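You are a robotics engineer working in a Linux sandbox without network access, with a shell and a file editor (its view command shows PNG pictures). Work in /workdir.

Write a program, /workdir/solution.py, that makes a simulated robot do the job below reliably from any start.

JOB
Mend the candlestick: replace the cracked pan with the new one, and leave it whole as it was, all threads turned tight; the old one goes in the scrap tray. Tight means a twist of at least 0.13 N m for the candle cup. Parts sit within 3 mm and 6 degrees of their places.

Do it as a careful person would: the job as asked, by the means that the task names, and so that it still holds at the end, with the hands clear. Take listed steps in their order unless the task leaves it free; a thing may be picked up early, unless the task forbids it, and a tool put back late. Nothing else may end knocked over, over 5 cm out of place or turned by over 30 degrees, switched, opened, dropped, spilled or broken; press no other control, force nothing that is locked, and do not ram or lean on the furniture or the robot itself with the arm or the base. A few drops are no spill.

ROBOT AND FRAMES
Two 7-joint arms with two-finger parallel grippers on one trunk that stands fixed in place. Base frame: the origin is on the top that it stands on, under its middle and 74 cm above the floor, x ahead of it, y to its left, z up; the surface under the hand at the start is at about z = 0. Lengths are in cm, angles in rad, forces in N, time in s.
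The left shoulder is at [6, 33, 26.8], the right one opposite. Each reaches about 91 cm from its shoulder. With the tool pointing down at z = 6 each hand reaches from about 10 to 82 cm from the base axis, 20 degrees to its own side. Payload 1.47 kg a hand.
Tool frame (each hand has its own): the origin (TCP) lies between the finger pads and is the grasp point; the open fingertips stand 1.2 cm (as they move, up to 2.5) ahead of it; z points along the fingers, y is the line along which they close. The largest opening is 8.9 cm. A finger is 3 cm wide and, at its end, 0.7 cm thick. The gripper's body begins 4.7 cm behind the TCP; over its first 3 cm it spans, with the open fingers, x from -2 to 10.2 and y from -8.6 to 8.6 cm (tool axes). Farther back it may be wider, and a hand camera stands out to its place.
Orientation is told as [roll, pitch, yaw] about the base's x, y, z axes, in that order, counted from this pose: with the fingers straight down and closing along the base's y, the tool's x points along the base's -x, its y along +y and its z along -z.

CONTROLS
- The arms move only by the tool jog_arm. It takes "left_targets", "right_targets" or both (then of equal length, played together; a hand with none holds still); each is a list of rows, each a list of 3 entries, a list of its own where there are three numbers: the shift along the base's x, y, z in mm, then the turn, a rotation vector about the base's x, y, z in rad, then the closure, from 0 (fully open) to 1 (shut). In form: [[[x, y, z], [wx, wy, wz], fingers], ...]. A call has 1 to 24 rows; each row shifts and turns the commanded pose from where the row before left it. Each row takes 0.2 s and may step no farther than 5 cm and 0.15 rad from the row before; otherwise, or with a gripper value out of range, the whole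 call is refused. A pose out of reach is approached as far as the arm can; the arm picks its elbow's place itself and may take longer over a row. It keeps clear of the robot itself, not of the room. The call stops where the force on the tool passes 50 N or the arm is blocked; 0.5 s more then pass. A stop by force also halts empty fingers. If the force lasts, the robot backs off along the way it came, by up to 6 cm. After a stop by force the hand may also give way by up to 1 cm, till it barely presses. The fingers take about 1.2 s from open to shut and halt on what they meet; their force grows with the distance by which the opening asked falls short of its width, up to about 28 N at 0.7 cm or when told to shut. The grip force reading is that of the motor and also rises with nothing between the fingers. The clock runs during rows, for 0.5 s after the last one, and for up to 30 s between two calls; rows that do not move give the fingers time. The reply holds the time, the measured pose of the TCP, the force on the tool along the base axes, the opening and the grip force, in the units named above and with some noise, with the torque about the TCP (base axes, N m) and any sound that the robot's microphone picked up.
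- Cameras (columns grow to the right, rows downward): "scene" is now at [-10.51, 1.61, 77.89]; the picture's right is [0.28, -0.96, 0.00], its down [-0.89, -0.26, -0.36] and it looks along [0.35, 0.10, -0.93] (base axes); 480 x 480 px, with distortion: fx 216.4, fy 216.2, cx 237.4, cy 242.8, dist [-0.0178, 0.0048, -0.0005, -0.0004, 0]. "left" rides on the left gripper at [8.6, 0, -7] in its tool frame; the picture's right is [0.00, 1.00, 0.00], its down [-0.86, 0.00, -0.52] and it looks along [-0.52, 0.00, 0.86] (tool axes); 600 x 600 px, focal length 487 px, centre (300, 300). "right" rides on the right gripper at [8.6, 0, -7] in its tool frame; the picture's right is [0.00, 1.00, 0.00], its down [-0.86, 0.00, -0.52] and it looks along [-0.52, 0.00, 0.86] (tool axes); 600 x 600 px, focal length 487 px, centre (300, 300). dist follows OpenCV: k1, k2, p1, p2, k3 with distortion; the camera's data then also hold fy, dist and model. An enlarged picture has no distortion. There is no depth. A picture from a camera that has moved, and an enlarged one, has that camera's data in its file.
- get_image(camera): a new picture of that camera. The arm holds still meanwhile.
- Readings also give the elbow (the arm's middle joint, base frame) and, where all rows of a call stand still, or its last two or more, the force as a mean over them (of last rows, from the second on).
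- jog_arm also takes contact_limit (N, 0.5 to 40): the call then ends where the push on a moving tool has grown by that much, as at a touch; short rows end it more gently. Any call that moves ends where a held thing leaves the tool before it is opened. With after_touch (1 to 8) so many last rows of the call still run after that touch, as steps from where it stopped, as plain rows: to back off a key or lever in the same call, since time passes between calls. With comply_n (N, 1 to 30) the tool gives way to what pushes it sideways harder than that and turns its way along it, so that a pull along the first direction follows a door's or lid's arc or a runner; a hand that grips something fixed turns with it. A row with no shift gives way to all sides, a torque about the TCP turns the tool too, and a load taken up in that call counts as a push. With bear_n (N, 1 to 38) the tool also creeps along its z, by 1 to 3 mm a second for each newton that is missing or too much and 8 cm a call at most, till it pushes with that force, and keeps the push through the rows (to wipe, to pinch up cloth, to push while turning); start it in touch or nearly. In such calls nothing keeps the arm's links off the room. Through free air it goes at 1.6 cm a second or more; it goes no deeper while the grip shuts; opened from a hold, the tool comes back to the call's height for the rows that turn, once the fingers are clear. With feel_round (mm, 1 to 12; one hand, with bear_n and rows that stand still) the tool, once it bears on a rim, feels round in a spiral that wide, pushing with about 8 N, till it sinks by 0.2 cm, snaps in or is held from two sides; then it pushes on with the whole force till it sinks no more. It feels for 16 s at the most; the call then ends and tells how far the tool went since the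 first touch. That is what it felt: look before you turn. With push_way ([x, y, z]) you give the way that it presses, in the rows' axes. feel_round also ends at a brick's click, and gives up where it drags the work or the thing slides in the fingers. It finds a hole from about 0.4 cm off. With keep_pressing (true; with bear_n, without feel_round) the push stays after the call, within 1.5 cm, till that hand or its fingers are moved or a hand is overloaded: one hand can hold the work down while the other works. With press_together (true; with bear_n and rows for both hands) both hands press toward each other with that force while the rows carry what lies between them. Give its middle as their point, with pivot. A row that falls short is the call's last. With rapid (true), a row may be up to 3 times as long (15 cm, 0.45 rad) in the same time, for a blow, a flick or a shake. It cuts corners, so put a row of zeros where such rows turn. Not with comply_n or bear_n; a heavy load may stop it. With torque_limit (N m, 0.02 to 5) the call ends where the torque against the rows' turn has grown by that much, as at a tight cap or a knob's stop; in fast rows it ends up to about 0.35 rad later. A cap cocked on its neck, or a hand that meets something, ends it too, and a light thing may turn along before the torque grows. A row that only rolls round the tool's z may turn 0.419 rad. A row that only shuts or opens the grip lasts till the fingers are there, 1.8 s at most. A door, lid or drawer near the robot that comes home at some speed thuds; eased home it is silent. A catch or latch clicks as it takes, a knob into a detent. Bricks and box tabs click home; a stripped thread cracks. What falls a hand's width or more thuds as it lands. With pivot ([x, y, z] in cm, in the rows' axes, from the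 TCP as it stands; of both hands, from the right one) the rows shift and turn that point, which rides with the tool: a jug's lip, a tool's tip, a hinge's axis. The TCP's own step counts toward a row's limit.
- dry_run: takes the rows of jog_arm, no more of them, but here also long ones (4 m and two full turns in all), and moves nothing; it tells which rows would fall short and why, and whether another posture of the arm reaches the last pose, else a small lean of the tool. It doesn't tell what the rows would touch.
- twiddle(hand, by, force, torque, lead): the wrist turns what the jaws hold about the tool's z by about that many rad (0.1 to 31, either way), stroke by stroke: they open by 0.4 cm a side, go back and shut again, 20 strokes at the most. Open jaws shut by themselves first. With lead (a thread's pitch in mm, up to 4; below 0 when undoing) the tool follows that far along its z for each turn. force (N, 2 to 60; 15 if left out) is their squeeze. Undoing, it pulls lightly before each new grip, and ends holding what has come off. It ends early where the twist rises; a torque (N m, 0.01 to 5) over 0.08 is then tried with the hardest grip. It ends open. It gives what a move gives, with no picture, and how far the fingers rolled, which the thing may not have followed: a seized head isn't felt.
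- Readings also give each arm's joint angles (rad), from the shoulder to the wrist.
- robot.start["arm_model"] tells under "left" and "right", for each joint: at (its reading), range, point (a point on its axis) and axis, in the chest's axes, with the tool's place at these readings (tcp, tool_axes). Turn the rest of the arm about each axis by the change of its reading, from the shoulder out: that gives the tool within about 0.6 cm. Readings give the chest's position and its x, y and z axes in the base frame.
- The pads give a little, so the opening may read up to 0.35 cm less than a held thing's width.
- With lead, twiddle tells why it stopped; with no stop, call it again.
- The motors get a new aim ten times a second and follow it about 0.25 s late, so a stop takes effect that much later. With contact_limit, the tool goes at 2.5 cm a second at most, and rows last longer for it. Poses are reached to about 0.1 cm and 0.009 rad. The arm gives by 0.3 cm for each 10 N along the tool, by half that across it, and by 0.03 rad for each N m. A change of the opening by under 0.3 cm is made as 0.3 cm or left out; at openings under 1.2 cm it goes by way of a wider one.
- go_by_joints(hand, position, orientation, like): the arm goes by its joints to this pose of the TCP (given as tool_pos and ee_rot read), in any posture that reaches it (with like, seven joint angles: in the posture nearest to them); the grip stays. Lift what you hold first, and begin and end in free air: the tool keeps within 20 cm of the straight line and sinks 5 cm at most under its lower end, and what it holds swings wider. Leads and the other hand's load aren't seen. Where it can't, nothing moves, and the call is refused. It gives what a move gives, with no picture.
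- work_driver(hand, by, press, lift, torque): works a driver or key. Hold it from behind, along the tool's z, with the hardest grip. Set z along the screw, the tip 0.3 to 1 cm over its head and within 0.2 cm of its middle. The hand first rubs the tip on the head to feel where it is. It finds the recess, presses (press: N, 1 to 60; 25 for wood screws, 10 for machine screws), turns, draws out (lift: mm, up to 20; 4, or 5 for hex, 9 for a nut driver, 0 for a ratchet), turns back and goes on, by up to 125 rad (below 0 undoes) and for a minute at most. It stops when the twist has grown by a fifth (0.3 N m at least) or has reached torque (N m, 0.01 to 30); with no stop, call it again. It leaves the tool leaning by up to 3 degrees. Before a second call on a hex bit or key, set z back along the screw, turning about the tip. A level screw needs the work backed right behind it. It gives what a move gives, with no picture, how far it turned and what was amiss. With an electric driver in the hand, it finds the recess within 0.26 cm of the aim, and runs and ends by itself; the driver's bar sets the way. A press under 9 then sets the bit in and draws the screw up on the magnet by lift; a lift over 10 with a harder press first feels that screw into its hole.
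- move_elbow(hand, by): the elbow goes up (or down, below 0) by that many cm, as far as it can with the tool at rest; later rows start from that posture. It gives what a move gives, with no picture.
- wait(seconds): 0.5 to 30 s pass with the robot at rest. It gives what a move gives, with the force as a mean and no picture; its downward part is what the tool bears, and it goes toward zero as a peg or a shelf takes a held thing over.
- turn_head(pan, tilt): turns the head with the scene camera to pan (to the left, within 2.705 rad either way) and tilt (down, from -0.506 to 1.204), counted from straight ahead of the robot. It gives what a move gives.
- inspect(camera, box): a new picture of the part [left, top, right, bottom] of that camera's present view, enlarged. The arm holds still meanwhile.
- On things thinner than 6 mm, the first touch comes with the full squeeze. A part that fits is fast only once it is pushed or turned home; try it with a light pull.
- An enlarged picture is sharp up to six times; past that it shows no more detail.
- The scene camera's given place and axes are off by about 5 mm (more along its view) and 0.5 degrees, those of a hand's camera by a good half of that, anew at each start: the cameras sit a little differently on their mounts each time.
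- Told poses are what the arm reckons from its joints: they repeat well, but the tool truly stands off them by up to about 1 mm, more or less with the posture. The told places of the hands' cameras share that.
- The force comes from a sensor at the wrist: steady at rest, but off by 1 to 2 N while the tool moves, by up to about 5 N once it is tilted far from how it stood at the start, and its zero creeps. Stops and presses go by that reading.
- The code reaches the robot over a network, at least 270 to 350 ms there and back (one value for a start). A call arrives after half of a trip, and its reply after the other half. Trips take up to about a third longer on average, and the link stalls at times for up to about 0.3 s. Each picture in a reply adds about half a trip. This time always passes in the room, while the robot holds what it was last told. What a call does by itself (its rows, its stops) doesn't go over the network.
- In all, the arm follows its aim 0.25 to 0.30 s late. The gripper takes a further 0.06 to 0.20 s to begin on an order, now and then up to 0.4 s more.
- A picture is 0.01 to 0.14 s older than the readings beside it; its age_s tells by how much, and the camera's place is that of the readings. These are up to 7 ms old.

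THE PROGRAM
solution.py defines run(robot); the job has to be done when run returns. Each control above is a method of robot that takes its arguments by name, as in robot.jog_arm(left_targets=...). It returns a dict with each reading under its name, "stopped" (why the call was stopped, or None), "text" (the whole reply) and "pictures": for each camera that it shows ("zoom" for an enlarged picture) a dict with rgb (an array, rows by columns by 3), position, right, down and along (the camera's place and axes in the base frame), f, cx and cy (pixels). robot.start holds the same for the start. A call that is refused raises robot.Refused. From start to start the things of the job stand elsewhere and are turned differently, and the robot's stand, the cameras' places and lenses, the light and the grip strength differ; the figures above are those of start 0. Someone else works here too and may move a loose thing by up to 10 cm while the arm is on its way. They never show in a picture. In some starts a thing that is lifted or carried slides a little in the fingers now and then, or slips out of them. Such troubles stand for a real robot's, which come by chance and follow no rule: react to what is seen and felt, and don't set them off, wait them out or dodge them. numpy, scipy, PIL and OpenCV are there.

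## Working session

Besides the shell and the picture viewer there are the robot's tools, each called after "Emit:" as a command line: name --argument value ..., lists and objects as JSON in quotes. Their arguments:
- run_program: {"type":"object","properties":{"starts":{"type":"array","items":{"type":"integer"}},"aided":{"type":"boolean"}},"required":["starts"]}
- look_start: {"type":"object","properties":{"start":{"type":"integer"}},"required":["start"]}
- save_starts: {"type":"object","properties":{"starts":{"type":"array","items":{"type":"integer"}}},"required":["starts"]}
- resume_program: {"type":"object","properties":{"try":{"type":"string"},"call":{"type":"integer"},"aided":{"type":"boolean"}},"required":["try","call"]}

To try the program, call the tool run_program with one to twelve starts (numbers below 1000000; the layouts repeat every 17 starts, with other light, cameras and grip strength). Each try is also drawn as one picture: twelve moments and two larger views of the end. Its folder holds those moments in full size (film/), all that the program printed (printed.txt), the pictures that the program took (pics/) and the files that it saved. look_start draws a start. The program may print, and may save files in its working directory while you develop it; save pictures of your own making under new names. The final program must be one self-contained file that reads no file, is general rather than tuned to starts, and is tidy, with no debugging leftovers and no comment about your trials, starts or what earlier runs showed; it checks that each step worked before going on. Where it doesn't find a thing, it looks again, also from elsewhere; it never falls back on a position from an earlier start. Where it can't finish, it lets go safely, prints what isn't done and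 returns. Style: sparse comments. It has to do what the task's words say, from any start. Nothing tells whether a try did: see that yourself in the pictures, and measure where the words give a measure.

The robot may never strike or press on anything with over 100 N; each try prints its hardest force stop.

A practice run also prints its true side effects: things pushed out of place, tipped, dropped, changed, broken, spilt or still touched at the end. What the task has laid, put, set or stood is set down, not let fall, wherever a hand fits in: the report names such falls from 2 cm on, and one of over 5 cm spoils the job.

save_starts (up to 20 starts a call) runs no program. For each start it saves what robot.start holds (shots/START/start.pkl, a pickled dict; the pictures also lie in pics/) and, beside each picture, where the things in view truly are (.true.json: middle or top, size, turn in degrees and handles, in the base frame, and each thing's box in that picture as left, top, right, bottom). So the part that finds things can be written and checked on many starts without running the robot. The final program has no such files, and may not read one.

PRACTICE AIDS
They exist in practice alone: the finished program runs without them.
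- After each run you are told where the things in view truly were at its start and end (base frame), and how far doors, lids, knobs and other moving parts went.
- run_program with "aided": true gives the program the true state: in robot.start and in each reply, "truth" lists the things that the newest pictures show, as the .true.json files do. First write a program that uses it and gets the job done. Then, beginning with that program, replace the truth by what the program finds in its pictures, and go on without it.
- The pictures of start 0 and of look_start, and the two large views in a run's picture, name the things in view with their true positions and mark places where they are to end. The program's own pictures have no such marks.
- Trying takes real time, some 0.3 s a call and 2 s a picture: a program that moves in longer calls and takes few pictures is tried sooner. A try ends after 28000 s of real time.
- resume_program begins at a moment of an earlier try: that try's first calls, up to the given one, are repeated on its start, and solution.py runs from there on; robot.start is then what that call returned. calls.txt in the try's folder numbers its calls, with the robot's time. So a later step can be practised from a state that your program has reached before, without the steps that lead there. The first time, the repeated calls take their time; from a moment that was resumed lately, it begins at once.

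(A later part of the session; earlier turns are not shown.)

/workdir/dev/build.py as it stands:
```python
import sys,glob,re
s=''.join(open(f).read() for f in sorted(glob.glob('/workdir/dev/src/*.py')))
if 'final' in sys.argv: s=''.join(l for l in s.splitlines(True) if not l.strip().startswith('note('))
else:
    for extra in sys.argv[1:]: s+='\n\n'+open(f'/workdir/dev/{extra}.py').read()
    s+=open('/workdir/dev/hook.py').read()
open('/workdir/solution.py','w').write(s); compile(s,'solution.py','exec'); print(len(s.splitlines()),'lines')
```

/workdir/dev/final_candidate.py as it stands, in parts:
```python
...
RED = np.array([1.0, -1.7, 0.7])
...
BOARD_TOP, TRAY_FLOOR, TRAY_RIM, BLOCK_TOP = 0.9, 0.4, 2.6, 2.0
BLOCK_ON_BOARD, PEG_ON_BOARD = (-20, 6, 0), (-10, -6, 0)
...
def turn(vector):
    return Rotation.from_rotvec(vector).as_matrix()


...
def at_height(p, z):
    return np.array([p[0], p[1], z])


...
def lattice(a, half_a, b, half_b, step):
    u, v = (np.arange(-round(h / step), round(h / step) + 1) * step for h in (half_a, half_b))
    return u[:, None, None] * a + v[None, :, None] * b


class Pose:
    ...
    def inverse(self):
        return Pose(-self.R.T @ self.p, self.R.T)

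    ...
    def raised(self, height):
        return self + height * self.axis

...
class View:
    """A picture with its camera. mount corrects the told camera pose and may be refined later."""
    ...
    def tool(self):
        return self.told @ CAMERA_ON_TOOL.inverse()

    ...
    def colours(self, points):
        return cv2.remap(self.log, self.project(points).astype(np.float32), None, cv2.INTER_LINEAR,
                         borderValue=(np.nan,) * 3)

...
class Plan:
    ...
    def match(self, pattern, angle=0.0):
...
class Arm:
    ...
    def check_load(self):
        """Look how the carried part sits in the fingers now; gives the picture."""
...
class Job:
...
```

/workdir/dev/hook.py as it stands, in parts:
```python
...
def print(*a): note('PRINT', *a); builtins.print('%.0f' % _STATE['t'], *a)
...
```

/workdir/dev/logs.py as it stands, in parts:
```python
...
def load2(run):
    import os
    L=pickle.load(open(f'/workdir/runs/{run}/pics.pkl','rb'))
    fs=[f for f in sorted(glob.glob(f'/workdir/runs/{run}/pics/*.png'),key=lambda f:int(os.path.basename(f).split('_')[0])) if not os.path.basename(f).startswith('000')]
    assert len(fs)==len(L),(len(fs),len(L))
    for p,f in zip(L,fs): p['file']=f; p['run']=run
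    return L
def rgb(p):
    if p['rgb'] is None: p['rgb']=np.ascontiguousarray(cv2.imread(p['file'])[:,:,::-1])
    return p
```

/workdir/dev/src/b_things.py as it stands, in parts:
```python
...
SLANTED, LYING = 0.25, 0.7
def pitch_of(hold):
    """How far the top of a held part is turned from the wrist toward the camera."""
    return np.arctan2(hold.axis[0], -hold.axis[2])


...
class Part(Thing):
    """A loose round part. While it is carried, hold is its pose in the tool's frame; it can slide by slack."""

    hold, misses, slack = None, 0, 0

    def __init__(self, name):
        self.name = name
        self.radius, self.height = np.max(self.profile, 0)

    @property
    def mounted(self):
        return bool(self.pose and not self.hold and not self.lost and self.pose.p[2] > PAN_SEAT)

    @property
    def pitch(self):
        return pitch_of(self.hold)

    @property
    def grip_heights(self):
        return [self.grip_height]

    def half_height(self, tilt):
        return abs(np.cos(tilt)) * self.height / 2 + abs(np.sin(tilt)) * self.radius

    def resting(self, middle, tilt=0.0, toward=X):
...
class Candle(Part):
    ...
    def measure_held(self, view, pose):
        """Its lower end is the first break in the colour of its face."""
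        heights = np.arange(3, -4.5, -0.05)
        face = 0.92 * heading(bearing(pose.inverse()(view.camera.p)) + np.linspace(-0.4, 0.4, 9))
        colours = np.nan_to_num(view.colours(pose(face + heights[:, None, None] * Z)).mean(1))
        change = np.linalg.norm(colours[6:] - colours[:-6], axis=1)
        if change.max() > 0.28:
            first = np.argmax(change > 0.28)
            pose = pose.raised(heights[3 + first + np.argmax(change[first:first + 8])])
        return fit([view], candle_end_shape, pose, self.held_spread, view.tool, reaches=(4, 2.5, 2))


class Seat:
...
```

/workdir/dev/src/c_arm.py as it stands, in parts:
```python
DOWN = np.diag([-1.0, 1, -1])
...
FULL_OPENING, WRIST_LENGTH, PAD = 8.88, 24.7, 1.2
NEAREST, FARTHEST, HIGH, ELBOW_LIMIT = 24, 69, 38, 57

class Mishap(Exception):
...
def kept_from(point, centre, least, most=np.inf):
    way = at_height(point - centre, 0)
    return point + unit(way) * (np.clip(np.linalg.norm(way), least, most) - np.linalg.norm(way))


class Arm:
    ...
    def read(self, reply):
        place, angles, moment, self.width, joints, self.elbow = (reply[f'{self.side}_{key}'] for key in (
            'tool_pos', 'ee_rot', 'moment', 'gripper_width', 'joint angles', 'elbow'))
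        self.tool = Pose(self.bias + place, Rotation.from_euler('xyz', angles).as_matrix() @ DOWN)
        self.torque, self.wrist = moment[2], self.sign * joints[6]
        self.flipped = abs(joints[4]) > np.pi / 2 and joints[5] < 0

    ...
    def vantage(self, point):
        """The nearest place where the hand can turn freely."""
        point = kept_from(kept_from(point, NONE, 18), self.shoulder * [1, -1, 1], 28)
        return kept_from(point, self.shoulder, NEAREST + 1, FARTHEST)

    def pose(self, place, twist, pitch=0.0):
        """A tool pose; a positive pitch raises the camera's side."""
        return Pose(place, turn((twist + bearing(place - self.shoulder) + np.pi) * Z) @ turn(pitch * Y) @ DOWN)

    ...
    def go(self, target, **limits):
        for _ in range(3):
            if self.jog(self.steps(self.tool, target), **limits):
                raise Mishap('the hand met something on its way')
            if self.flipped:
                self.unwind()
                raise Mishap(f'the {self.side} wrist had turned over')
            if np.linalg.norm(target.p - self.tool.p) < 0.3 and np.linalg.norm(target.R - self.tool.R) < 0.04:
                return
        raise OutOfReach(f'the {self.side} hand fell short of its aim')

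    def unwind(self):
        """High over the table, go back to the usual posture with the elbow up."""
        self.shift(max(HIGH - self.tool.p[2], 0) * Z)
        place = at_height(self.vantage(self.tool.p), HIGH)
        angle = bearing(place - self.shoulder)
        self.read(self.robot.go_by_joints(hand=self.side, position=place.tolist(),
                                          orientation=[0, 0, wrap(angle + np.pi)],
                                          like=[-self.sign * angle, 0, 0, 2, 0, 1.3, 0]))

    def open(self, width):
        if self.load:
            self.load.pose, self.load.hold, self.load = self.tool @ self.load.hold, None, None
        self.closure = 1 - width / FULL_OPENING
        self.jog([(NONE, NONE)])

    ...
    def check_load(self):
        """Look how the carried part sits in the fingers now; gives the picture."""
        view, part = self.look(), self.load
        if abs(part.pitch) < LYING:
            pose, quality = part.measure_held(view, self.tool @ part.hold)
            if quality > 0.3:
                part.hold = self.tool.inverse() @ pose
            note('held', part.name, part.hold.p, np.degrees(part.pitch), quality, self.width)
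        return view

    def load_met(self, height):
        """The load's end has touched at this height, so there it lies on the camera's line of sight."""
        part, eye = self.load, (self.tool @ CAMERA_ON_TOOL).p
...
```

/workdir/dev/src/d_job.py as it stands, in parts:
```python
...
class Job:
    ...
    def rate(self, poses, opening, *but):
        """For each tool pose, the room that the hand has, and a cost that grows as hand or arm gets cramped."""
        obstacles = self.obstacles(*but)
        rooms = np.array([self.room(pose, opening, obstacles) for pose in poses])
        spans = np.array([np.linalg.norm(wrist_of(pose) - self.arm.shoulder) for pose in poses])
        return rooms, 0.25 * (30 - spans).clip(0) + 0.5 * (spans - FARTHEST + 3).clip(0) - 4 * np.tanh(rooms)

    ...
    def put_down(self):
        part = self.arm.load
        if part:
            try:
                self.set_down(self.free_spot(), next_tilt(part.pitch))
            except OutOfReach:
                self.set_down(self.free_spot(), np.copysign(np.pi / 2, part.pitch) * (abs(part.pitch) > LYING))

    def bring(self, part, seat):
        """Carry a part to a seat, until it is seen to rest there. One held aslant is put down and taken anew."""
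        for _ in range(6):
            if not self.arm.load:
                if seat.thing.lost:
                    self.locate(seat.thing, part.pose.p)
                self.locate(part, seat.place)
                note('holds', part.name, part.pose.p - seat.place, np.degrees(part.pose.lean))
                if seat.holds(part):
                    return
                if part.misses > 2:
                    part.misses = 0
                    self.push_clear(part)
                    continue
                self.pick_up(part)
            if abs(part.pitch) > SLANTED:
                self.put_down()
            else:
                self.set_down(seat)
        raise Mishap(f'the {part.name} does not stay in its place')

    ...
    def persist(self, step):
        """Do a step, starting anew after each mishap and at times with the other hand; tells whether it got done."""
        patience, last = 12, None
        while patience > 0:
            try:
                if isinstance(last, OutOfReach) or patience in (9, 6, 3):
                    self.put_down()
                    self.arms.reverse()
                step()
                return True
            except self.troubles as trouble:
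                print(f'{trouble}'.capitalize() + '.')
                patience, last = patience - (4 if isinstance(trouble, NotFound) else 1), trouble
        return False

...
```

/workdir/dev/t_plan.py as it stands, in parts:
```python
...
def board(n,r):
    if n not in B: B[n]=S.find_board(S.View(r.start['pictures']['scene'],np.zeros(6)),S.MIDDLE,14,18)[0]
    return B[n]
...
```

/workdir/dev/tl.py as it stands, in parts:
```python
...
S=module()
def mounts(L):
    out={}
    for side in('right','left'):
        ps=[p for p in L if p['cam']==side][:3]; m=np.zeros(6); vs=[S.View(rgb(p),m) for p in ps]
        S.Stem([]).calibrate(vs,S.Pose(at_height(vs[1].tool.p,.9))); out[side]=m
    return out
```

```bash
cd /workdir && python - <<'EOF'
def sub(path, a, b):
    s = open(path).read(); assert s.count(a) == 1, (path, a); open(path, 'w').write(s.replace(a, b))
B, C, D = 'dev/src/b_things.py', 'dev/src/c_arm.py', 'dev/src/d_job.py'
sub(B, '''    @property
    def grip_heights(self):
        return [self.grip_height]
''', '''    @property
    def dangles(self):
        return bool(self.slack) and self.hold.p[2] > self.height - 0.5

    @property
    def grip_heights(self):
        return [self.grip_height]
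''')
sub(B, '''        """Its lower end is the first break in the colour of its face."""''',
       '''        """Its lower end is the first break in the colour of its face. Caught by its tip, it hangs anyhow."""''')
sub(B, '''            pose = pose.raised(heights[3 + first + np.argmax(change[first:first + 8])])
''', '''            pose = pose.raised(heights[3 + first + np.argmax(change[first:first + 8])])
        if change.max() <= 0.28 or view.tool.inverse()(pose.p)[2] > self.height - 0.5:
            return view.tool @ Pose((self.height + 0.3) * Z, DOWN), 1
''')
sub(C, '''        if abs(part.pitch) < LYING:
            pose, quality''', '''        if abs(part.pitch) < LYING and not part.dangles:
            pose, quality''')
sub(C, '''quality, self.width)
        return view
''', '''quality, self.width)
            if part.dangles:
                raise Mishap(f'the {part.name} has slid down to its tip')
        return view
''')
sub(D, "            if abs(part.pitch) > SLANTED:\n", "            if abs(part.pitch) > SLANTED or part.dangles:\n")
sub(D, "until it is seen to rest there. One held aslant is put down and taken anew.", "until it is seen to rest there. One held badly is put down and taken anew.")
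sub(D, '''                if isinstance(last, OutOfReach) or patience in (9, 6, 3):
                    self.put_down()
                    self.arms.reverse()
''', '''                if isinstance(last, OutOfReach) or patience in (9, 6, 3):
                    self.put_down()
                if isinstance(last, OutOfReach):
                    self.arms.reverse()
''')
sub(D, "starting anew after each mishap and at times with the other hand; tells", "starting anew after each mishap, with the other hand if need be; tells")
sub(C, "NEAREST, FARTHEST, HIGH, ELBOW_LIMIT = 24, 69, 38, 57", "NEAREST, FARTHEST, HIGH, ELBOW_LIMIT = 24, 62, 38, 57")
sub(D, "(spans - FARTHEST + 3)", "(spans - FARTHEST - 4)")
sub(C, "self.flipped = abs(joints[4]) > np.pi / 2 and joints[5] < 0", "self.flipped = joints[3] < 0.35 or (abs(joints[4]) > np.pi / 2 and joints[5] < 0)")
sub(C, "f'the {self.side} wrist had turned over'", "f'the {self.side} wrist or elbow had turned over'")
sub(C, "place = at_height(self.vantage(self.tool.p), HIGH)", "place = at_height(kept_from(self.vantage(self.tool.p), self.shoulder, 0, 50), HIGH)")
EOF
sed -n '/def measure_held(self, view, pose):/,$p' dev/src/b_things.py | sed -n '/Its lower end/,/^class Seat/p'; python dev/build.py
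```

```text
        """Its lower end is the first break in the colour of its face. Caught by its tip, it hangs anyhow."""
        heights = np.arange(3, -4.5, -0.05)
        face = 0.92 * heading(bearing(pose.inverse()(view.camera.p)) + np.linspace(-0.4, 0.4, 9))
        colours = np.nan_to_num(view.colours(pose(face + heights[:, None, None] * Z)).mean(1))
        change = np.linalg.norm(colours[6:] - colours[:-6], axis=1)
        if change.max() > 0.28:
            first = np.argmax(change > 0.28)
            pose = pose.raised(heights[3 + first + np.argmax(change[first:first + 8])])
        if change.max() <= 0.28 or view.tool.inverse()(pose.p)[2] > self.height - 0.5:
            return view.tool @ Pose((self.height + 0.3) * Z, DOWN), 1
        return fit([view], candle_end_shape, pose, self.held_spread, view.tool, reaches=(4, 2.5, 2))


class Seat:
1460 lines
```

```bash
cd /workdir && python - <<'EOF'
def sub(path, a, b):
    s = open(path).read(); assert s.count(a) == 1, (path, a); open(path, 'w').write(s.replace(a, b))
sub('dev/src/b_things.py', '''        if change.max() <= 0.28 or view.tool.inverse()(pose.p)[2] > self.height - 0.5:
''', '''        hold = view.tool.inverse() @ pose
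        if abs(pitch_of(hold)) < SLANTED and (change.max() <= 0.28 or hold.p[2] > self.height - 0.5):
''')
EOF
python dev/build.py
```

```text
1461 lines
```

Emit:
run_program --starts '[202,203]'

```text
start 202: the program ran to its end; ended at 699 s after 421 calls; force stops 0; side effects: none; picture: runs/062_start202/film.png
truly, at the start (base frame, cm): candlestick stem middle [33.0, 9.6, 7.6], turned -156.0 degrees; new pan middle [20.1, 15.6, 1.6], turned -55.0 degrees; red candle middle [33.0, 9.6, 21.0], turned -156.0 degrees; candle cup middle [33.0, 9.6, 15.3], turned -156.0 degrees; cracked pan middle [33.0, 9.6, 13.4], turned -156.0 degrees; scrap tray top [23.8, -12.1, 1.3], turned -99.0 degrees; candlestick leaflet middle [60.5, 4.9, 13.3], turned -91.0 degrees
truly, at the end (base frame, cm): candlestick stem middle [33.4, 8.3, 7.6], turned -173.0 degrees; new pan middle [33.5, 8.4, 13.4], turned -19.0 degrees; red candle middle [33.4, 8.3, 21.0], turned -157.0 degrees; candle cup middle [33.4, 8.3, 15.3], turned -80.0 degrees; cracked pan middle [23.6, -12.1, 2.0], turned -81.0 degrees; scrap tray top [23.9, -12.1, 1.3], turned -99.0 degrees; candlestick project board middle [30.6, 5.1, 1.5], turned -99.0 degrees; candlestick leaflet middle [60.5, 4.9, 13.3], turned -91.0 degrees
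399 The candlestick does not take the new pan.
699 The candlestick is mended.

start 203: the program ran to its end; ended at 695 s after 405 calls; force stops 0; side effects: none; picture: runs/062_start203/film.png
truly, at the start (base frame, cm): candlestick stem middle [31.8, -7.6, 7.6], turned -46.0 degrees; new pan middle [19.7, 11.0, 1.6], turned -56.0 degrees; red candle middle [31.8, -7.6, 21.0], turned -46.0 degrees; candle cup middle [31.8, -7.6, 15.3], turned -46.0 degrees; cracked pan middle [31.8, -7.6, 13.4], turned -46.0 degrees; scrap tray top [26.5, -30.6, 1.3], turned -93.0 degrees
truly, at the end (base frame, cm): candlestick stem middle [31.8, -7.7, 7.6], turned -46.0 degrees; new pan middle [31.9, -7.7, 13.4], turned -90.0 degrees; red candle middle [31.8, -7.7, 21.0], turned -46.0 degrees; candle cup middle [31.8, -7.7, 15.3], turned 53.0 degrees; cracked pan middle [26.2, -30.5, 2.0], turned 9.0 degrees; scrap tray top [26.5, -30.6, 1.3], turned -93.0 degrees; candlestick project board middle [31.4, -12.9, 1.5], turned -93.0 degrees; scrap tray middle [26.5, -30.6, 2.2], turned -93.0 degrees; candlestick leaflet middle [60.3, -15.9, 13.3], turned -93.0 degrees
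695 The candlestick is mended.
```

```bash
cd /workdir && grep -E "candlestick|lowered|!|PRINT|DONE" runs/062_start202/log.txt | grep -v elbow | cut -c1-120 | sed -n '1,24p'; python - <<'EOF'
import sys; sys.path[:0]=['dev']
from tl import *
M=mounts(load2('062_start202'))
open('dev/x_tip.py','w').write('''# Development only: takes the job up with the candle in the left hand.
def survey(self):
    self.robot.start['pictures'] = self.robot.get_image(camera='scene')['pictures']
    flat = lambda p, yaw=0: Pose(at_height(p, BOARD_TOP), turn(np.radians(yaw) * Z))
    self.board, self.stem.pose, self.tray.pose, self.new_pan.pose = flat([30.6, 5.1], -99), flat([33.0, 9.6]), flat([23.8, -12.1], -99), flat([20.1, 15.6])
    self.block.pose, self.block.lost = Pose(self.board(BLOCK_ON_BOARD), self.board.R), False
    for part in self.old_pan, self.cup, self.candle: part.pose = self.stem.pose.raised(part.seat)
    for arm in self.arms: arm.mount[:] = %r[arm.side]
    self.arm.closure, self.arm.load, self.candle.hold = 1.0, self.candle, Pose([0, 0, 8.4], DOWN)
    try: self.arm.check_load()
    except Mishap as e: print(e)
survey.__name__ = 'survey'
Job.survey = survey
''' % {k:[float(x) for x in v] for k,v in M.items()})
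EOF
python dev/build.py x_tip
```

```text
  29.1 c15 p4 examine candlestick [33.23  9.7   0.9 ] 0.000 0.666 [0.73 0.45 0.  ]
  47.3 c26 p7 examine candlestick [33.09  9.59  0.9 ] 0.000 0.594 [-0.14 -0.11  0.  ]
  47.3 c26 p7 DONE survey
 100.8 c60 p19 lowered candle True 0.045 [-0.02  0.01  0.04] 0.000
 113.6 c69 p22 DONE take_candle_out
 272.5 c154 p48 lowered candle cup True -0.035 [-0.   -0.06 -0.04] 0.000
 285.3 c163 p51 DONE take_cup_off
 333.6 c192 p61 lowered cracked pan True 0.091 [-0.01  0.02  0.09] 0.000
 346.7 c202 p64 DONE scrap_old_pan
 399.1 c234 p72 aim candlestick [0.6  0.08 0.  ] 0.879
 399.1 c234 p72 PRINT The candlestick does not take the new pan.
 408.6 c241 p75 examine candlestick [33.68  9.66  0.9 ] 0.000 0.802 [ 0.59  0.07 -0.  ]
 414.5 c246 p77 aim candlestick [0.   0.02 0.  ] 0.813
 422.1 c251 p79 lowered new pan True 0.067 [0.01 0.08 0.07] 0.000
 445.1 c266 p82 DONE fit_new_pan
 481.3 c291 p90 aim candlestick [-0.14 -0.11  0.  ] 0.736
 487.9 c296 p92 lowered candle cup True 0.063 [ 0.07 -0.02  0.06] 0.000
 637.7 c379 p112 DONE screw_cup_on
 682.2 c409 p122 lowered candle True -0.200 [ 0.13 -0.03 -0.2 ] 0.000
 696.0 c419 p125 DONE put_candle_in
 699.3 c421 p125 PRINT The candlestick is mended.
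1476 lines
```

Emit:
resume_program --try "060_start202" --call 52

```text
start 202: the program ran to its end; ended at 965 s after 549 calls; force stops 0; side effects: none; picture: runs/063_start202/film.png
truly, at the start (base frame, cm): candlestick stem middle [33.0, 9.6, 7.6], turned -156.0 degrees; new pan middle [20.1, 15.6, 1.6], turned -55.0 degrees; red candle middle [33.0, 9.6, 21.0], turned -156.0 degrees; candle cup middle [33.0, 9.6, 15.3], turned -156.0 degrees; cracked pan middle [33.0, 9.6, 13.4], turned -156.0 degrees; scrap tray top [23.8, -12.1, 1.3], turned -99.0 degrees; candlestick leaflet middle [60.5, 4.9, 13.3], turned -91.0 degrees
truly, at the end (base frame, cm): candlestick stem middle [32.7, 9.1, 7.6], turned -169.0 degrees; new pan middle [32.6, 9.1, 13.4], turned -19.0 degrees; red candle middle [38.3, 17.7, 1.8], turned 118.0 degrees; candle cup middle [32.7, 9.1, 15.4], turned -63.0 degrees; cracked pan middle [23.4, -12.0, 2.0], turned -78.0 degrees; scrap tray top [23.9, -12.1, 1.3], turned -99.0 degrees; candlestick project board middle [30.6, 5.0, 1.5], turned -99.0 degrees; candlestick leaflet middle [60.5, 4.9, 13.3], turned -91.0 degrees; scrap tray middle [23.9, -12.1, 2.2], turned -99.0 degrees
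96 The hand met something on its way.
108 The hand met something on its way.
111 The candle slipped out of the fingers.
414 The candlestick does not take the new pan.
615 The candle cup has moved.
646 The candle cup does not come free.
678 The candle cup does not come free.
710 The candle cup does not come free.
740 The candle cup does not come free.
771 The candle cup does not come free.
802 The candle cup does not come free.
840 The candle cup does not come free.
870 The candle cup does not come free.
900 The candle cup does not come free.
931 The candle cup does not come free.
962 The candle cup does not come free.
965 Not done: screw cup on, put candle in.
```

```bash
cd /workdir && grep -E "held candle \[" runs/063_start202/log.txt | head -4 | cut -c1-100; echo; for r in 062 063; do grep -E " cup \[.*\] [0-9.]+ [0-9.]+ [-0-9.]+$" runs/${r}_start202/log.txt | grep -v -E "held|examine|reach" | awk '{$2="";$3="";$4=""; print}' | cut -c1-48 | paste - - ; echo; done; grep tighten runs/062_start202/log.txt | awk '{printf "%s ", $5}'
```

```text
   0.0 c2 p2 held candle [0.  0.  8.4] 0.000 0.093 1.800
  88.3 c5 p3 held candle [0.  0.  8.4] 0.000 0.121 1.800
  98.9 c10 p4 held candle [ 0.01  0.13 10.45] -0.026 0.697 1.800
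 105.7 c12 p5 held candle [ 0.    0.14 10.6 ] -0.006 0.579 1.800

134.4    [-0.02 0.02 12.2 ] 0.621 0.617 0.000	148.2    [-0. 0.01 12.25] 0.767 0.594 0.000
161.5    [ 0.06 -0.03 12.34] 0.599 0.611 0.000	174.5    [ 0.25 -0.03 12.38] 0.102 0.608 0.000
187.6    [ 0.27 -0.06 12.43] 0.750 0.587 0.000	201.1    [ 0.32 -0.03 12.52] 0.285 0.607 0.000
214.4    [ 0.35 0.01 12.58] 0.605 0.590 -0.010	228.1    [ 0.38 -0.03 12.65] 0.669 0.604 -0.010
241.4    [ 0.45 0.01 12.71] 0.321 0.652 -0.010	511.4    [-0.01 0.06 12.71] 0.376 0.629 -0.010
525.4    [ 0.06 -0.05 12.63] 0.405 0.585 0.000	539.1    [ 0.09 -0.08 12.55] 0.348 0.582 0.000
552.3    [ 0.08 -0.55 12.49] 0.092 0.630 0.000	566.5    [ 0.14 -0.77 12.45] 0.480 0.659 -0.010
579.6    [ 0.17 -0.77 12.38] 0.242 0.604 -0.010	592.8    [ 0.16 -0.9 12.3 ] 0.722 0.565 0.000
606.2    [ 0.21 -0.99 12.26] 0.180 0.616 -0.010	

148.0    [ 0.07 0.05 12.2 ] 0.538 0.569 0.000	161.8    [ 0.09 0.03 12.26] 0.258 0.621 0.000
175.4    [ 0.1 -0.02 12.33] 0.750 0.590 0.000	188.8    [ 0.12 -0.03 12.4 ] 0.767 0.597 -0.010
202.5    [ 0.16 -0.01 12.45] 0.564 0.629 0.000	215.7    [ 0.15 -0.03 12.53] 0.683 0.592 -0.010
229.3    [ 0.17 -0.04 12.59] 0.712 0.567 0.000	242.4    [ 0.23 -0.01 12.65] 0.600 0.600 0.000
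256.9    [ 0.41 -0.09 12.71] 0.775 0.565 0.000	530.2    [-0.07 0.01 12.7 ] 0.566 0.556 -0.010
543.8    [-0.01 -0. 12.65] 0.309 0.619 -0.020	558.0    [ 0.05 -0.09 12.56] 0.496 0.542 0.000
573.0    [ 0.1 -0.36 12.5 ] 0.283 0.577 -0.010	586.0    [ 0.14 -0.55 12.44] 0.171 0.622 -0.010
599.2    [ 0.14 -0.62 12.39] 0.698 0.590 -0.010	615.0    [ 0.28 -1.04 12.34] 5.024 0.168 -0.010

0.050 0.060 0.080 0.090 0.080 0.120 0.140 0.220 0.220 0.210 0.250 
```

```bash
cd /workdir && cat > /tmp/st2.py <<'EOF'
import sys,re,json; sys.path[:0]=['dev']
from tl import *
np.set_printoptions(suppress=True,precision=2,linewidth=200)
def red(v):
    pts=np.array([[(0,y,z) for y in (-0.4,-0.3,0.3,0.4)] for z in (-1,-0.6,-0.2)],float)
    return float(np.median(v.colours(v.tool(pts))@S.RED))
N=[];T=[]
for r in sorted(glob.glob('runs/050*')+glob.glob('runs/032*')+glob.glob('runs/054*')+glob.glob('runs/056*')+glob.glob('runs/063*')):
    r=r.split('/')[1]; L=load2(r); n=0
    for line in open(f'runs/{r}/log.txt'):
        m=re.match(r'.* p(\d+) held candle \[(.*?)\] (\S+) (\S+) (\S+)',line)
        if not m or abs(float(m[3]))>14: continue
        n+=1; key=r[:3]+r[-3:]
        tip=(key in('056173','056183') and n>1) or (key=='054173' and n==2) or (key=='063202' and n<=4)
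        if tip and n>4: break
        p=L[int(m[1])-1]; e=red(S.View(rgb(p),np.zeros(6))); p['rgb']=None
        (T if tip else N).append((round(e,2),float(m[5]),float(m[2].split()[2]),key,int(m[1])))
print(len(N),'red',np.percentile([e[0] for e in N],[0,2,10,50,100]),'width',np.percentile([e[1] for e in N],[0,2,10,50,100]),'len',np.percentile([e[2] for e in N],[0,2,50,98,100]))
print('low',sorted(N)[:4]); print('narrow',sorted(N,key=lambda e:e[1])[:4]); print('tip',[e[:2] for e in T])
EOF
python dev/build.py >/dev/null; python /tmp/st2.py
```

```text
170 red [0.45 0.55 0.91 1.05 1.29] width [1.75 1.77 1.87 1.92 1.99] len [ 7.83  8.11  8.36 10.17 10.87]
low [(0.45, 1.89, 8.29, '056179', 155), (0.47, 1.96, 8.17, '056179', 16), (0.49, 1.76, 10.87, '054175', 145), (0.54, 1.96, 8.28, '056179', 15)]
narrow [(0.85, 1.75, 10.68, '050157', 15), (0.83, 1.75, 10.45, '050157', 16), (0.49, 1.76, 10.87, '054175', 145), (0.61, 1.77, 10.04, '050158', 109)]
tip [(-0.03, 1.82), (0.0, 1.89), (0.01, 1.89), (0.01, 1.89), (-0.05, 1.83), (-0.05, 1.8), (-0.04, 1.8), (-0.0, 1.8), (-0.0, 1.8), (-0.01, 1.8), (-0.07, 1.8)]
```

```bash
cd /workdir && python - <<'EOF'
def sub(path, a, b):
    s = open(path).read(); assert s.count(a) == 1, (path, a); open(path, 'w').write(s.replace(a, b))
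B, D = 'dev/src/b_things.py', 'dev/src/d_job.py'
sub(B, '''        hold = view.tool.inverse() @ pose
        if abs(pitch_of(hold)) < SLANTED and (change.max() <= 0.28 or hold.p[2] > self.height - 0.5):
            return view.tool @ Pose((self.height + 0.3) * Z, DOWN), 1
''', '')
sub(B, '''        """Its lower end is the first break in the colour of its face. Caught by its tip, it hangs anyhow."""
''', '''        """With no red between the pads it hangs by its tip. Else its lower end is the first break in its colour."""
        between = view.colours(view.tool(lattice(Y, 0.4, Z, 0.4, 0.2) - 0.6 * Z))
        if abs(self.pitch) < SLANTED and np.median(between @ RED) < 0.2:
            return view.tool @ Pose((self.height + 0.8) * Z, DOWN), 1
''')
sub(D, '''                    self.arms.reverse()
                step()
''', '''                    self.arms.reverse()
                self.stem.lost = True
                step()
''')
EOF
sed -i 's/pts=np.array(.*$/pts=S.lattice(Y,0.4,Z,0.4,0.2)-0.6*Z/' /tmp/st2.py; python dev/build.py >/dev/null; python /tmp/st2.py | cut -c1-200 | sed -n '1p;4p'; python dev/build.py x_tip
```

```text
170 red [0.61 0.82 0.91 1.03 1.35] width [1.75 1.77 1.87 1.92 1.99] len [ 7.83  8.11  8.36 10.17 10.87]
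tip [(-0.03, 1.82), (0.01, 1.89), (0.0, 1.89), (0.01, 1.89), (-0.05, 1.83), (-0.05, 1.8), (-0.05, 1.8), (-0.0, 1.8), (-0.01, 1.8), (-0.0, 1.8), (-0.07, 1.8)]
1477 lines
```

Emit:
resume_program --try "060_start202" --call 52

```text
start 202: the program ran to its end; ended at 832 s after 445 calls; force stops 0; side effects: none; picture: runs/064_start202/film.png
truly, at the start (base frame, cm): candlestick stem middle [33.0, 9.6, 7.6], turned -156.0 degrees; new pan middle [20.1, 15.6, 1.6], turned -55.0 degrees; red candle middle [33.0, 9.6, 21.0], turned -156.0 degrees; candle cup middle [33.0, 9.6, 15.3], turned -156.0 degrees; cracked pan middle [33.0, 9.6, 13.4], turned -156.0 degrees; scrap tray top [23.8, -12.1, 1.3], turned -99.0 degrees; candlestick leaflet middle [60.5, 4.9, 13.3], turned -91.0 degrees
truly, at the end (base frame, cm): candlestick stem middle [33.8, 8.5, 7.6], turned -169.0 degrees; new pan middle [33.8, 8.6, 13.4], turned -68.0 degrees; red candle middle [33.7, 8.5, 21.0], turned 139.0 degrees; candle cup middle [33.8, 8.5, 15.3], turned 109.0 degrees; cracked pan middle [23.5, -11.9, 2.0], turned -98.0 degrees; scrap tray top [23.9, -12.1, 1.3], turned -99.0 degrees; candlestick project board middle [30.6, 5.0, 1.5], turned -99.0 degrees; candlestick leaflet middle [60.5, 4.9, 13.3], turned -91.0 degrees
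0 the candle has slid down to its tip
89 The candle slipped out of the fingers.
832 The candlestick is mended.
```

```bash
cd /workdir && python dev/build.py final && cp solution.py dev/final_candidate.py && awk 'length>120 {print FNR": "length}' solution.py; grep -c -E "note\(|pickle|truth" solution.py; md5sum solution.py
```

```text
1406 lines
0
fe73f939a1b07893274e9128d9e4803c  solution.py
```

Emit:
run_program --starts '[213,214,215,216,217,218,219,220,221,222,223,224]'

```text
start 213: the program ran to its end; ended at 736 s after 435 calls; force stops 0; side effects: none; picture: runs/065_start213/film.png
truly, at the start (base frame, cm): candlestick stem middle [24.3, 2.3, 7.6], turned -81.0 degrees; new pan middle [20.3, 19.0, 1.6], turned 36.0 degrees; red candle middle [24.3, 2.3, 21.0], turned -81.0 degrees; candle cup middle [24.3, 2.3, 15.3], turned -81.0 degrees; cracked pan middle [24.3, 2.3, 13.4], turned -81.0 degrees; scrap tray top [21.3, -20.1, 1.3], turned -92.0 degrees; candlestick leaflet middle [52.2, -2.8, 13.3], turned -91.0 degrees; candlestick project board middle [26.0, -2.3, 1.5], turned -92.0 degrees; scrap tray middle [21.3, -20.1, 2.2], turned -92.0 degrees
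truly, at the end (base frame, cm): candlestick stem middle [24.1, 2.2, 7.6], turned -85.0 degrees; new pan middle [24.1, 2.3, 13.4], turned 135.0 degrees; red candle middle [24.0, 2.2, 21.0], turned -81.0 degrees; candle cup middle [24.1, 2.2, 15.3], turned 11.0 degrees; cracked pan middle [21.3, -20.1, 2.0], turned -26.0 degrees; scrap tray top [21.3, -20.2, 1.3], turned -92.0 degrees; candlestick project board middle [25.9, -2.3, 1.5], turned -92.0 degrees; candlestick leaflet middle [52.2, -2.8, 13.3], turned -91.0 degrees
The candlestick is mended.

start 214: the program ran to its end; ended at 762 s after 467 calls; force stops 0; side effects: none; picture: runs/065_start214/film.png
truly, at the start (base frame, cm): candlestick stem middle [33.8, 6.1, 7.6], turned -47.0 degrees; new pan middle [18.7, 1.6, 1.5], turned -37.0 degrees; red candle middle [33.8, 6.1, 21.0], turned -47.0 degrees; candle cup middle [33.8, 6.1, 15.3], turned -47.0 degrees; cracked pan middle [33.8, 6.1, 13.4], turned -47.0 degrees; scrap tray top [27.1, -15.5, 1.3], turned -93.0 degrees; scrap tray middle [27.1, -15.5, 2.2], turned -93.0 degrees; candlestick project board middle [32.0, 2.3, 1.5], turned -93.0 degrees; candlestick leaflet middle [58.7, 13.2, 13.3], turned -87.0 degrees
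truly, at the end (base frame, cm): candlestick stem middle [33.8, 6.0, 7.6], turned -48.0 degrees; new pan middle [33.8, 6.0, 13.4], turned -119.0 degrees; red candle middle [33.8, 6.0, 21.0], turned -47.0 degrees; candle cup middle [33.8, 6.0, 15.3], turned -131.0 degrees; cracked pan middle [26.7, -15.5, 2.0], turned -80.0 degrees; scrap tray top [27.1, -15.5, 1.3], turned -93.0 degrees; candlestick project board middle [32.0, 2.3, 1.5], turned -93.0 degrees; candlestick leaflet middle [58.7, 13.2, 13.3], turned -87.0 degrees
The candle cup does not take the candle.
The candlestick is mended.

start 215: the program ran to its end; ended at 727 s after 430 calls; force stops 0; side effects: none; picture: runs/065_start215/film.png
truly, at the start (base frame, cm): candlestick stem middle [26.7, 1.9, 7.6], turned -116.0 degrees; new pan middle [31.3, 14.1, 1.6], turned 124.0 degrees; red candle middle [26.7, 1.9, 21.0], turned -116.0 degrees; candle cup middle [26.7, 1.9, 15.3], turned -116.0 degrees; cracked pan middle [26.7, 1.9, 13.4], turned -116.0 degrees; scrap tray top [24.8, -19.3, 1.3], turned -96.0 degrees; candlestick leaflet middle [59.6, -7.5, 13.3], turned -88.0 degrees
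truly, at the end (base frame, cm): candlestick stem middle [26.8, 1.9, 7.6], turned -119.0 degrees; new pan middle [26.9, 1.9, 13.4], turned 77.0 degrees; red candle middle [26.8, 2.0, 21.0], turned -114.0 degrees; candle cup middle [26.8, 1.9, 15.3], turned -22.0 degrees; cracked pan middle [24.9, -19.4, 2.0], turned -95.0 degrees; scrap tray top [24.8, -19.3, 1.3], turned -96.0 degrees; candlestick project board middle [30.8, -1.8, 1.5], turned -96.0 degrees; scrap tray middle [24.8, -19.3, 2.2], turned -96.0 degrees
The candlestick is mended.

start 216: the program ran to its end; ended at 706 s after 428 calls; force stops 0; side effects: none; picture: runs/065_start216/film.png
truly, at the start (base frame, cm): candlestick stem middle [24.6, -3.7, 7.6], turned -112.0 degrees; new pan middle [30.5, 20.2, 1.6], turned -150.0 degrees; red candle middle [24.6, -3.7, 21.0], turned -112.0 degrees; candle cup middle [24.6, -3.7, 15.3], turned -112.0 degrees; cracked pan middle [24.6, -3.7, 13.4], turned -112.0 degrees; scrap tray top [24.7, -20.9, 1.3], turned -97.0 degrees; scrap tray middle [24.7, -20.9, 2.2], turned -97.0 degrees; candlestick project board middle [30.8, -3.5, 1.5], turned -97.0 degrees; candlestick leaflet middle [60.0, -0.8, 13.3], turned -86.0 degrees
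truly, at the end (base frame, cm): candlestick stem middle [24.6, -3.8, 7.6], turned -113.0 degrees; new pan middle [24.7, -3.7, 13.4], turned 139.0 degrees; red candle middle [24.6, -3.8, 21.0], turned -117.0 degrees; candle cup middle [24.6, -3.8, 15.3], turned -14.0 degrees; cracked pan middle [24.7, -20.9, 2.0], turned -51.0 degrees; scrap tray top [24.6, -20.9, 1.3], turned -97.0 degrees; candlestick project board middle [30.8, -3.6, 1.5], turned -97.0 degrees; scrap tray middle [24.6, -20.9, 2.2], turned -97.0 degrees
The candlestick is mended.

start 217: the program ran to its end; ended at 733 s after 442 calls; force stops 0; side effects: none; picture: runs/065_start217/film.png
truly, at the start (base frame, cm): candlestick stem middle [37.2, 5.3, 7.6], turned -100.0 degrees; new pan middle [18.2, 2.9, 1.5], turned 102.0 degrees; red candle middle [37.2, 5.3, 21.0], turned -100.0 degrees; candle cup middle [37.2, 5.3, 15.3], turned -100.0 degrees; cracked pan middle [37.2, 5.3, 13.4], turned -100.0 degrees; scrap tray top [26.1, -11.9, 1.3], turned -151.0 degrees; candlestick leaflet middle [58.8, -8.0, 13.3], turned -84.0 degrees; scrap tray middle [26.1, -11.9, 2.2], turned -151.0 degrees; candlestick project board middle [31.3, -4.3, 1.5], turned -92.0 degrees; mirror leaflet middle [62.9, 3.0, 81.3], turned -90.0 degrees
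truly, at the end (base frame, cm): candlestick stem middle [37.0, 5.3, 7.6], turned -103.0 degrees; new pan middle [37.1, 5.3, 13.4], turned 60.0 degrees; red candle middle [37.0, 5.3, 21.0], turned -100.0 degrees; candle cup middle [37.0, 5.3, 15.3], turned -7.0 degrees; cracked pan middle [26.3, -11.9, 2.0], turned -90.0 degrees; scrap tray top [26.1, -11.9, 1.3], turned -151.0 degrees; candlestick leaflet middle [58.8, -8.0, 13.3], turned -84.0 degrees; candlestick project board middle [31.3, -4.3, 1.5], turned -92.0 degrees; mirror leaflet middle [62.9, 3.0, 81.3], turned -90.0 degrees; scrap tray middle [26.1, -11.9, 2.2], turned -151.0 degrees
The candlestick is mended.

start 218: the program ran to its end; ended at 722 s after 438 calls; force stops 0; side effects: none; picture: runs/065_start218/film.png
truly, at the start (base frame, cm): candlestick stem middle [32.9, 4.3, 7.6], turned -67.0 degrees; new pan middle [24.2, 23.7, 1.6], turned -31.0 degrees; red candle middle [32.9, 4.3, 21.0], turned -67.0 degrees; candle cup middle [32.9, 4.3, 15.3], turned -67.0 degrees; cracked pan middle [32.9, 4.3, 13.4], turned -67.0 degrees; scrap tray top [25.4, -17.0, 1.3], turned -97.0 degrees; mirror leaflet middle [62.9, 3.0, 81.3], turned -90.0 degrees; candlestick project board middle [31.7, 0.3, 1.5], turned -97.0 degrees; candlestick leaflet middle [62.0, 2.4, 13.3], turned -90.0 degrees
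truly, at the end (base frame, cm): candlestick stem middle [32.6, 4.1, 7.6], turned -74.0 degrees; new pan middle [32.7, 4.1, 13.4], turned 24.0 degrees; red candle middle [32.6, 4.2, 21.0], turned -67.0 degrees; candle cup middle [32.6, 4.1, 15.3], turned -158.0 degrees; cracked pan middle [25.4, -17.2, 2.0], turned -54.0 degrees; scrap tray top [25.4, -17.0, 1.3], turned -97.0 degrees; candlestick project board middle [31.7, 0.3, 1.5], turned -97.0 degrees; candlestick leaflet middle [62.0, 2.4, 13.3], turned -90.0 degrees
The candlestick is mended.

start 219: the program ran to its end; ended at 798 s after 488 calls; force stops 0; side effects: none; picture: runs/065_start219/film.png
truly, at the start (base frame, cm): candlestick stem middle [33.0, 9.6, 7.6], turned -156.0 degrees; new pan middle [20.1, 15.6, 1.6], turned -55.0 degrees; red candle middle [33.0, 9.6, 21.0], turned -156.0 degrees; candle cup middle [33.0, 9.6, 15.3], turned -156.0 degrees; cracked pan middle [33.0, 9.6, 13.4], turned -156.0 degrees; scrap tray top [23.8, -12.1, 1.3], turned -99.0 degrees; candlestick leaflet middle [60.5, 4.9, 13.3], turned -91.0 degrees; scrap tray middle [23.8, -12.1, 2.2], turned -99.0 degrees; candlestick project board middle [30.6, 5.1, 1.5], turned -99.0 degrees
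truly, at the end (base frame, cm): candlestick stem middle [33.1, 9.5, 7.6], turned -158.0 degrees; new pan middle [33.1, 9.5, 13.4], turned -35.0 degrees; red candle middle [33.0, 9.5, 21.0], turned 136.0 degrees; candle cup middle [33.1, 9.5, 15.3], turned 168.0 degrees; cracked pan middle [23.7, -12.0, 2.0], turned -126.0 degrees; scrap tray top [23.9, -12.1, 1.3], turned -99.0 degrees; candlestick project board middle [30.6, 5.1, 1.5], turned -99.0 degrees; candlestick leaflet middle [60.5, 4.9, 13.3], turned -91.0 degrees
The new pan has moved.
The candlestick is mended.

start 220: the program ran to its end; ended at 690 s after 403 calls; force stops 0; side effects: none; picture: runs/065_start220/film.png
truly, at the start (base frame, cm): candlestick stem middle [31.8, -7.6, 7.6], turned -46.0 degrees; new pan middle [19.7, 11.0, 1.6], turned -56.0 degrees; red candle middle [31.8, -7.6, 21.0], turned -46.0 degrees; candle cup middle [31.8, -7.6, 15.3], turned -46.0 degrees; cracked pan middle [31.8, -7.6, 13.4], turned -46.0 degrees; scrap tray top [26.5, -30.6, 1.3], turned -93.0 degrees; scrap tray middle [26.5, -30.6, 2.2], turned -93.0 degrees; mirror leaflet middle [62.9, -7.0, 81.3], turned -90.0 degrees; candlestick project board middle [31.4, -12.8, 1.5], turned -93.0 degrees; candlestick leaflet middle [60.3, -15.9, 13.3], turned -93.0 degrees
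truly, at the end (base frame, cm): candlestick stem middle [31.9, -7.8, 7.6], turned -52.0 degrees; new pan middle [31.9, -7.8, 13.4], turned -131.0 degrees; red candle middle [31.8, -7.7, 21.0], turned -46.0 degrees; candle cup middle [31.9, -7.8, 15.3], turned 54.0 degrees; cracked pan middle [26.5, -30.4, 2.0], turned 9.0 degrees; scrap tray top [26.5, -30.6, 1.3], turned -93.0 degrees; candlestick project board middle [31.4, -12.9, 1.5], turned -93.0 degrees; scrap tray middle [26.5, -30.6, 2.2], turned -93.0 degrees; candlestick leaflet middle [60.3, -15.9, 13.3], turned -93.0 degrees
The candlestick is mended.

start 221: the program ran to its end; ended at 768 s after 459 calls; force stops 0; side effects: none; picture: runs/065_start221/film.png
truly, at the start (base frame, cm): candlestick stem middle [20.4, 3.6, 7.6], turned -83.0 degrees; new pan middle [24.7, 31.3, 1.6], turned -53.0 degrees; red candle middle [20.4, 3.6, 21.0], turned -83.0 degrees; candle cup middle [20.4, 3.6, 15.3], turned -83.0 degrees; cracked pan middle [20.4, 3.6, 13.4], turned -83.0 degrees; scrap tray top [22.4, -12.4, 1.3], turned -91.0 degrees; candlestick leaflet middle [52.5, 0.5, 13.3], turned -88.0 degrees; scrap tray middle [22.4, -12.4, 2.2], turned -91.0 degrees; candlestick project board middle [26.6, 5.5, 1.5], turned -91.0 degrees
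truly, at the end (base frame, cm): candlestick stem middle [20.2, 3.7, 7.6], turned -85.0 degrees; new pan middle [20.2, 3.6, 13.4], turned 20.0 degrees; red candle middle [20.2, 3.7, 21.0], turned -84.0 degrees; candle cup middle [20.2, 3.7, 15.3], turned -150.0 degrees; cracked pan middle [22.0, -12.4, 2.0], turned -46.0 degrees; scrap tray top [22.3, -12.4, 1.3], turned -91.0 degrees; candlestick project board middle [26.6, 5.6, 1.5], turned -91.0 degrees; scrap tray middle [22.3, -12.4, 2.2], turned -91.0 degrees
The left elbow would swing too wide.
The candlestick is mended.

start 222: the program ran to its end; ended at 690 s after 418 calls; force stops 0; side effects: none; picture: runs/065_start222/film.png
truly, at the start (base frame, cm): candlestick stem middle [36.2, -4.1, 7.6], turned -112.0 degrees; new pan middle [31.3, 9.4, 1.6], turned 134.0 degrees; red candle middle [36.2, -4.1, 21.0], turned -112.0 degrees; candle cup middle [36.2, -4.1, 15.3], turned -112.0 degrees; cracked pan middle [36.2, -4.1, 13.4], turned -112.0 degrees; scrap tray top [19.3, -12.6, 1.3], turned 179.0 degrees; candlestick project board middle [31.7, -9.8, 1.5], turned -94.0 degrees; candlestick leaflet middle [60.3, -15.9, 13.3], turned -88.0 degrees; scrap tray middle [19.3, -12.6, 2.2], turned 179.0 degrees
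truly, at the end (base frame, cm): candlestick stem middle [36.2, -4.2, 7.6], turned -113.0 degrees; new pan middle [36.2, -4.1, 13.4], turned 114.0 degrees; red candle middle [36.2, -4.2, 21.0], turned -127.0 degrees; candle cup middle [36.2, -4.2, 15.3], turned -16.0 degrees; cracked pan middle [19.3, -12.5, 2.0], turned 162.0 degrees; scrap tray top [19.3, -12.6, 1.3], turned 179.0 degrees; candlestick project board middle [31.7, -9.8, 1.5], turned -94.0 degrees; candlestick leaflet middle [60.3, -15.9, 13.3], turned -88.0 degrees; scrap tray middle [19.3, -12.6, 2.2], turned 179.0 degrees
The candlestick is mended.

start 223: the program ran to its end; ended at 685 s after 415 calls; force stops 0; side effects: none; picture: runs/065_start223/film.png
truly, at the start (base frame, cm): candlestick stem middle [23.9, -2.6, 7.6], turned -127.0 degrees; new pan middle [29.7, 16.8, 1.6], turned -167.0 degrees; red candle middle [23.9, -2.6, 21.0], turned -127.0 degrees; candle cup middle [23.9, -2.6, 15.3], turned -127.0 degrees; cracked pan middle [23.9, -2.6, 13.4], turned -127.0 degrees; scrap tray top [25.3, -23.5, 1.3], turned -92.0 degrees; scrap tray middle [25.3, -23.5, 2.2], turned -92.0 degrees; candlestick leaflet middle [59.0, 0.8, 13.3], turned -86.0 degrees; candlestick project board middle [29.8, -5.6, 1.5], turned -92.0 degrees
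truly, at the end (base frame, cm): candlestick stem middle [23.9, -2.6, 7.6], turned -128.0 degrees; new pan middle [24.0, -2.6, 13.4], turned 118.0 degrees; red candle middle [24.0, -2.6, 21.0], turned -97.0 degrees; candle cup middle [23.9, -2.6, 15.3], turned -17.0 degrees; cracked pan middle [25.2, -23.4, 2.0], turned -116.0 degrees; scrap tray top [25.3, -23.5, 1.3], turned -92.0 degrees; candlestick project board middle [29.8, -5.6, 1.5], turned -92.0 degrees; scrap tray middle [25.3, -23.5, 2.2], turned -92.0 degrees
The candlestick is mended.

start 224: the program ran to its end; ended at 802 s after 470 calls; force stops 0; side effects: none; picture: runs/065_start224/film.png
truly, at the start (base frame, cm): candlestick stem middle [26.1, 0.7, 7.6], turned -90.0 degrees; new pan middle [24.9, 20.3, 1.6], turned -100.0 degrees; red candle middle [26.1, 0.7, 21.0], turned -90.0 degrees; candle cup middle [26.1, 0.7, 15.3], turned -90.0 degrees; cracked pan middle [26.1, 0.7, 13.4], turned -90.0 degrees; scrap tray top [23.7, -21.5, 1.3], turned -100.0 degrees; candlestick leaflet middle [61.5, -3.0, 13.3], turned -91.0 degrees; candlestick project board middle [30.8, -4.5, 1.5], turned -100.0 degrees; scrap tray middle [23.7, -21.5, 2.2], turned -100.0 degrees
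truly, at the end (base frame, cm): candlestick stem middle [26.2, 0.6, 7.6], turned -91.0 degrees; new pan middle [26.2, 0.5, 13.4], turned -90.0 degrees; red candle middle [26.2, 0.7, 21.0], turned -24.0 degrees; candle cup middle [26.2, 0.6, 15.3], turned 180.0 degrees; cracked pan middle [23.7, -21.5, 2.0], turned -74.0 degrees; scrap tray top [23.7, -21.5, 1.3], turned -100.0 degrees; candlestick project board middle [30.8, -4.5, 1.5], turned -100.0 degrees; scrap tray middle [23.7, -21.5, 2.2], turned -100.0 degrees
The candle cup has moved.
The candlestick is mended.
```

```bash
cd /workdir && md5sum solution.py dev/final_candidate.py && wc -l solution.py && ls runs | tail -3 && ls runs/065 | head -40
```

```text
fe73f939a1b07893274e9128d9e4803c  solution.py
fe73f939a1b07893274e9128d9e4803c  dev/final_candidate.py
1406 solution.py
065_start222
065_start223
065_start224ls: cannot access 'runs/065': No such file or directory
```

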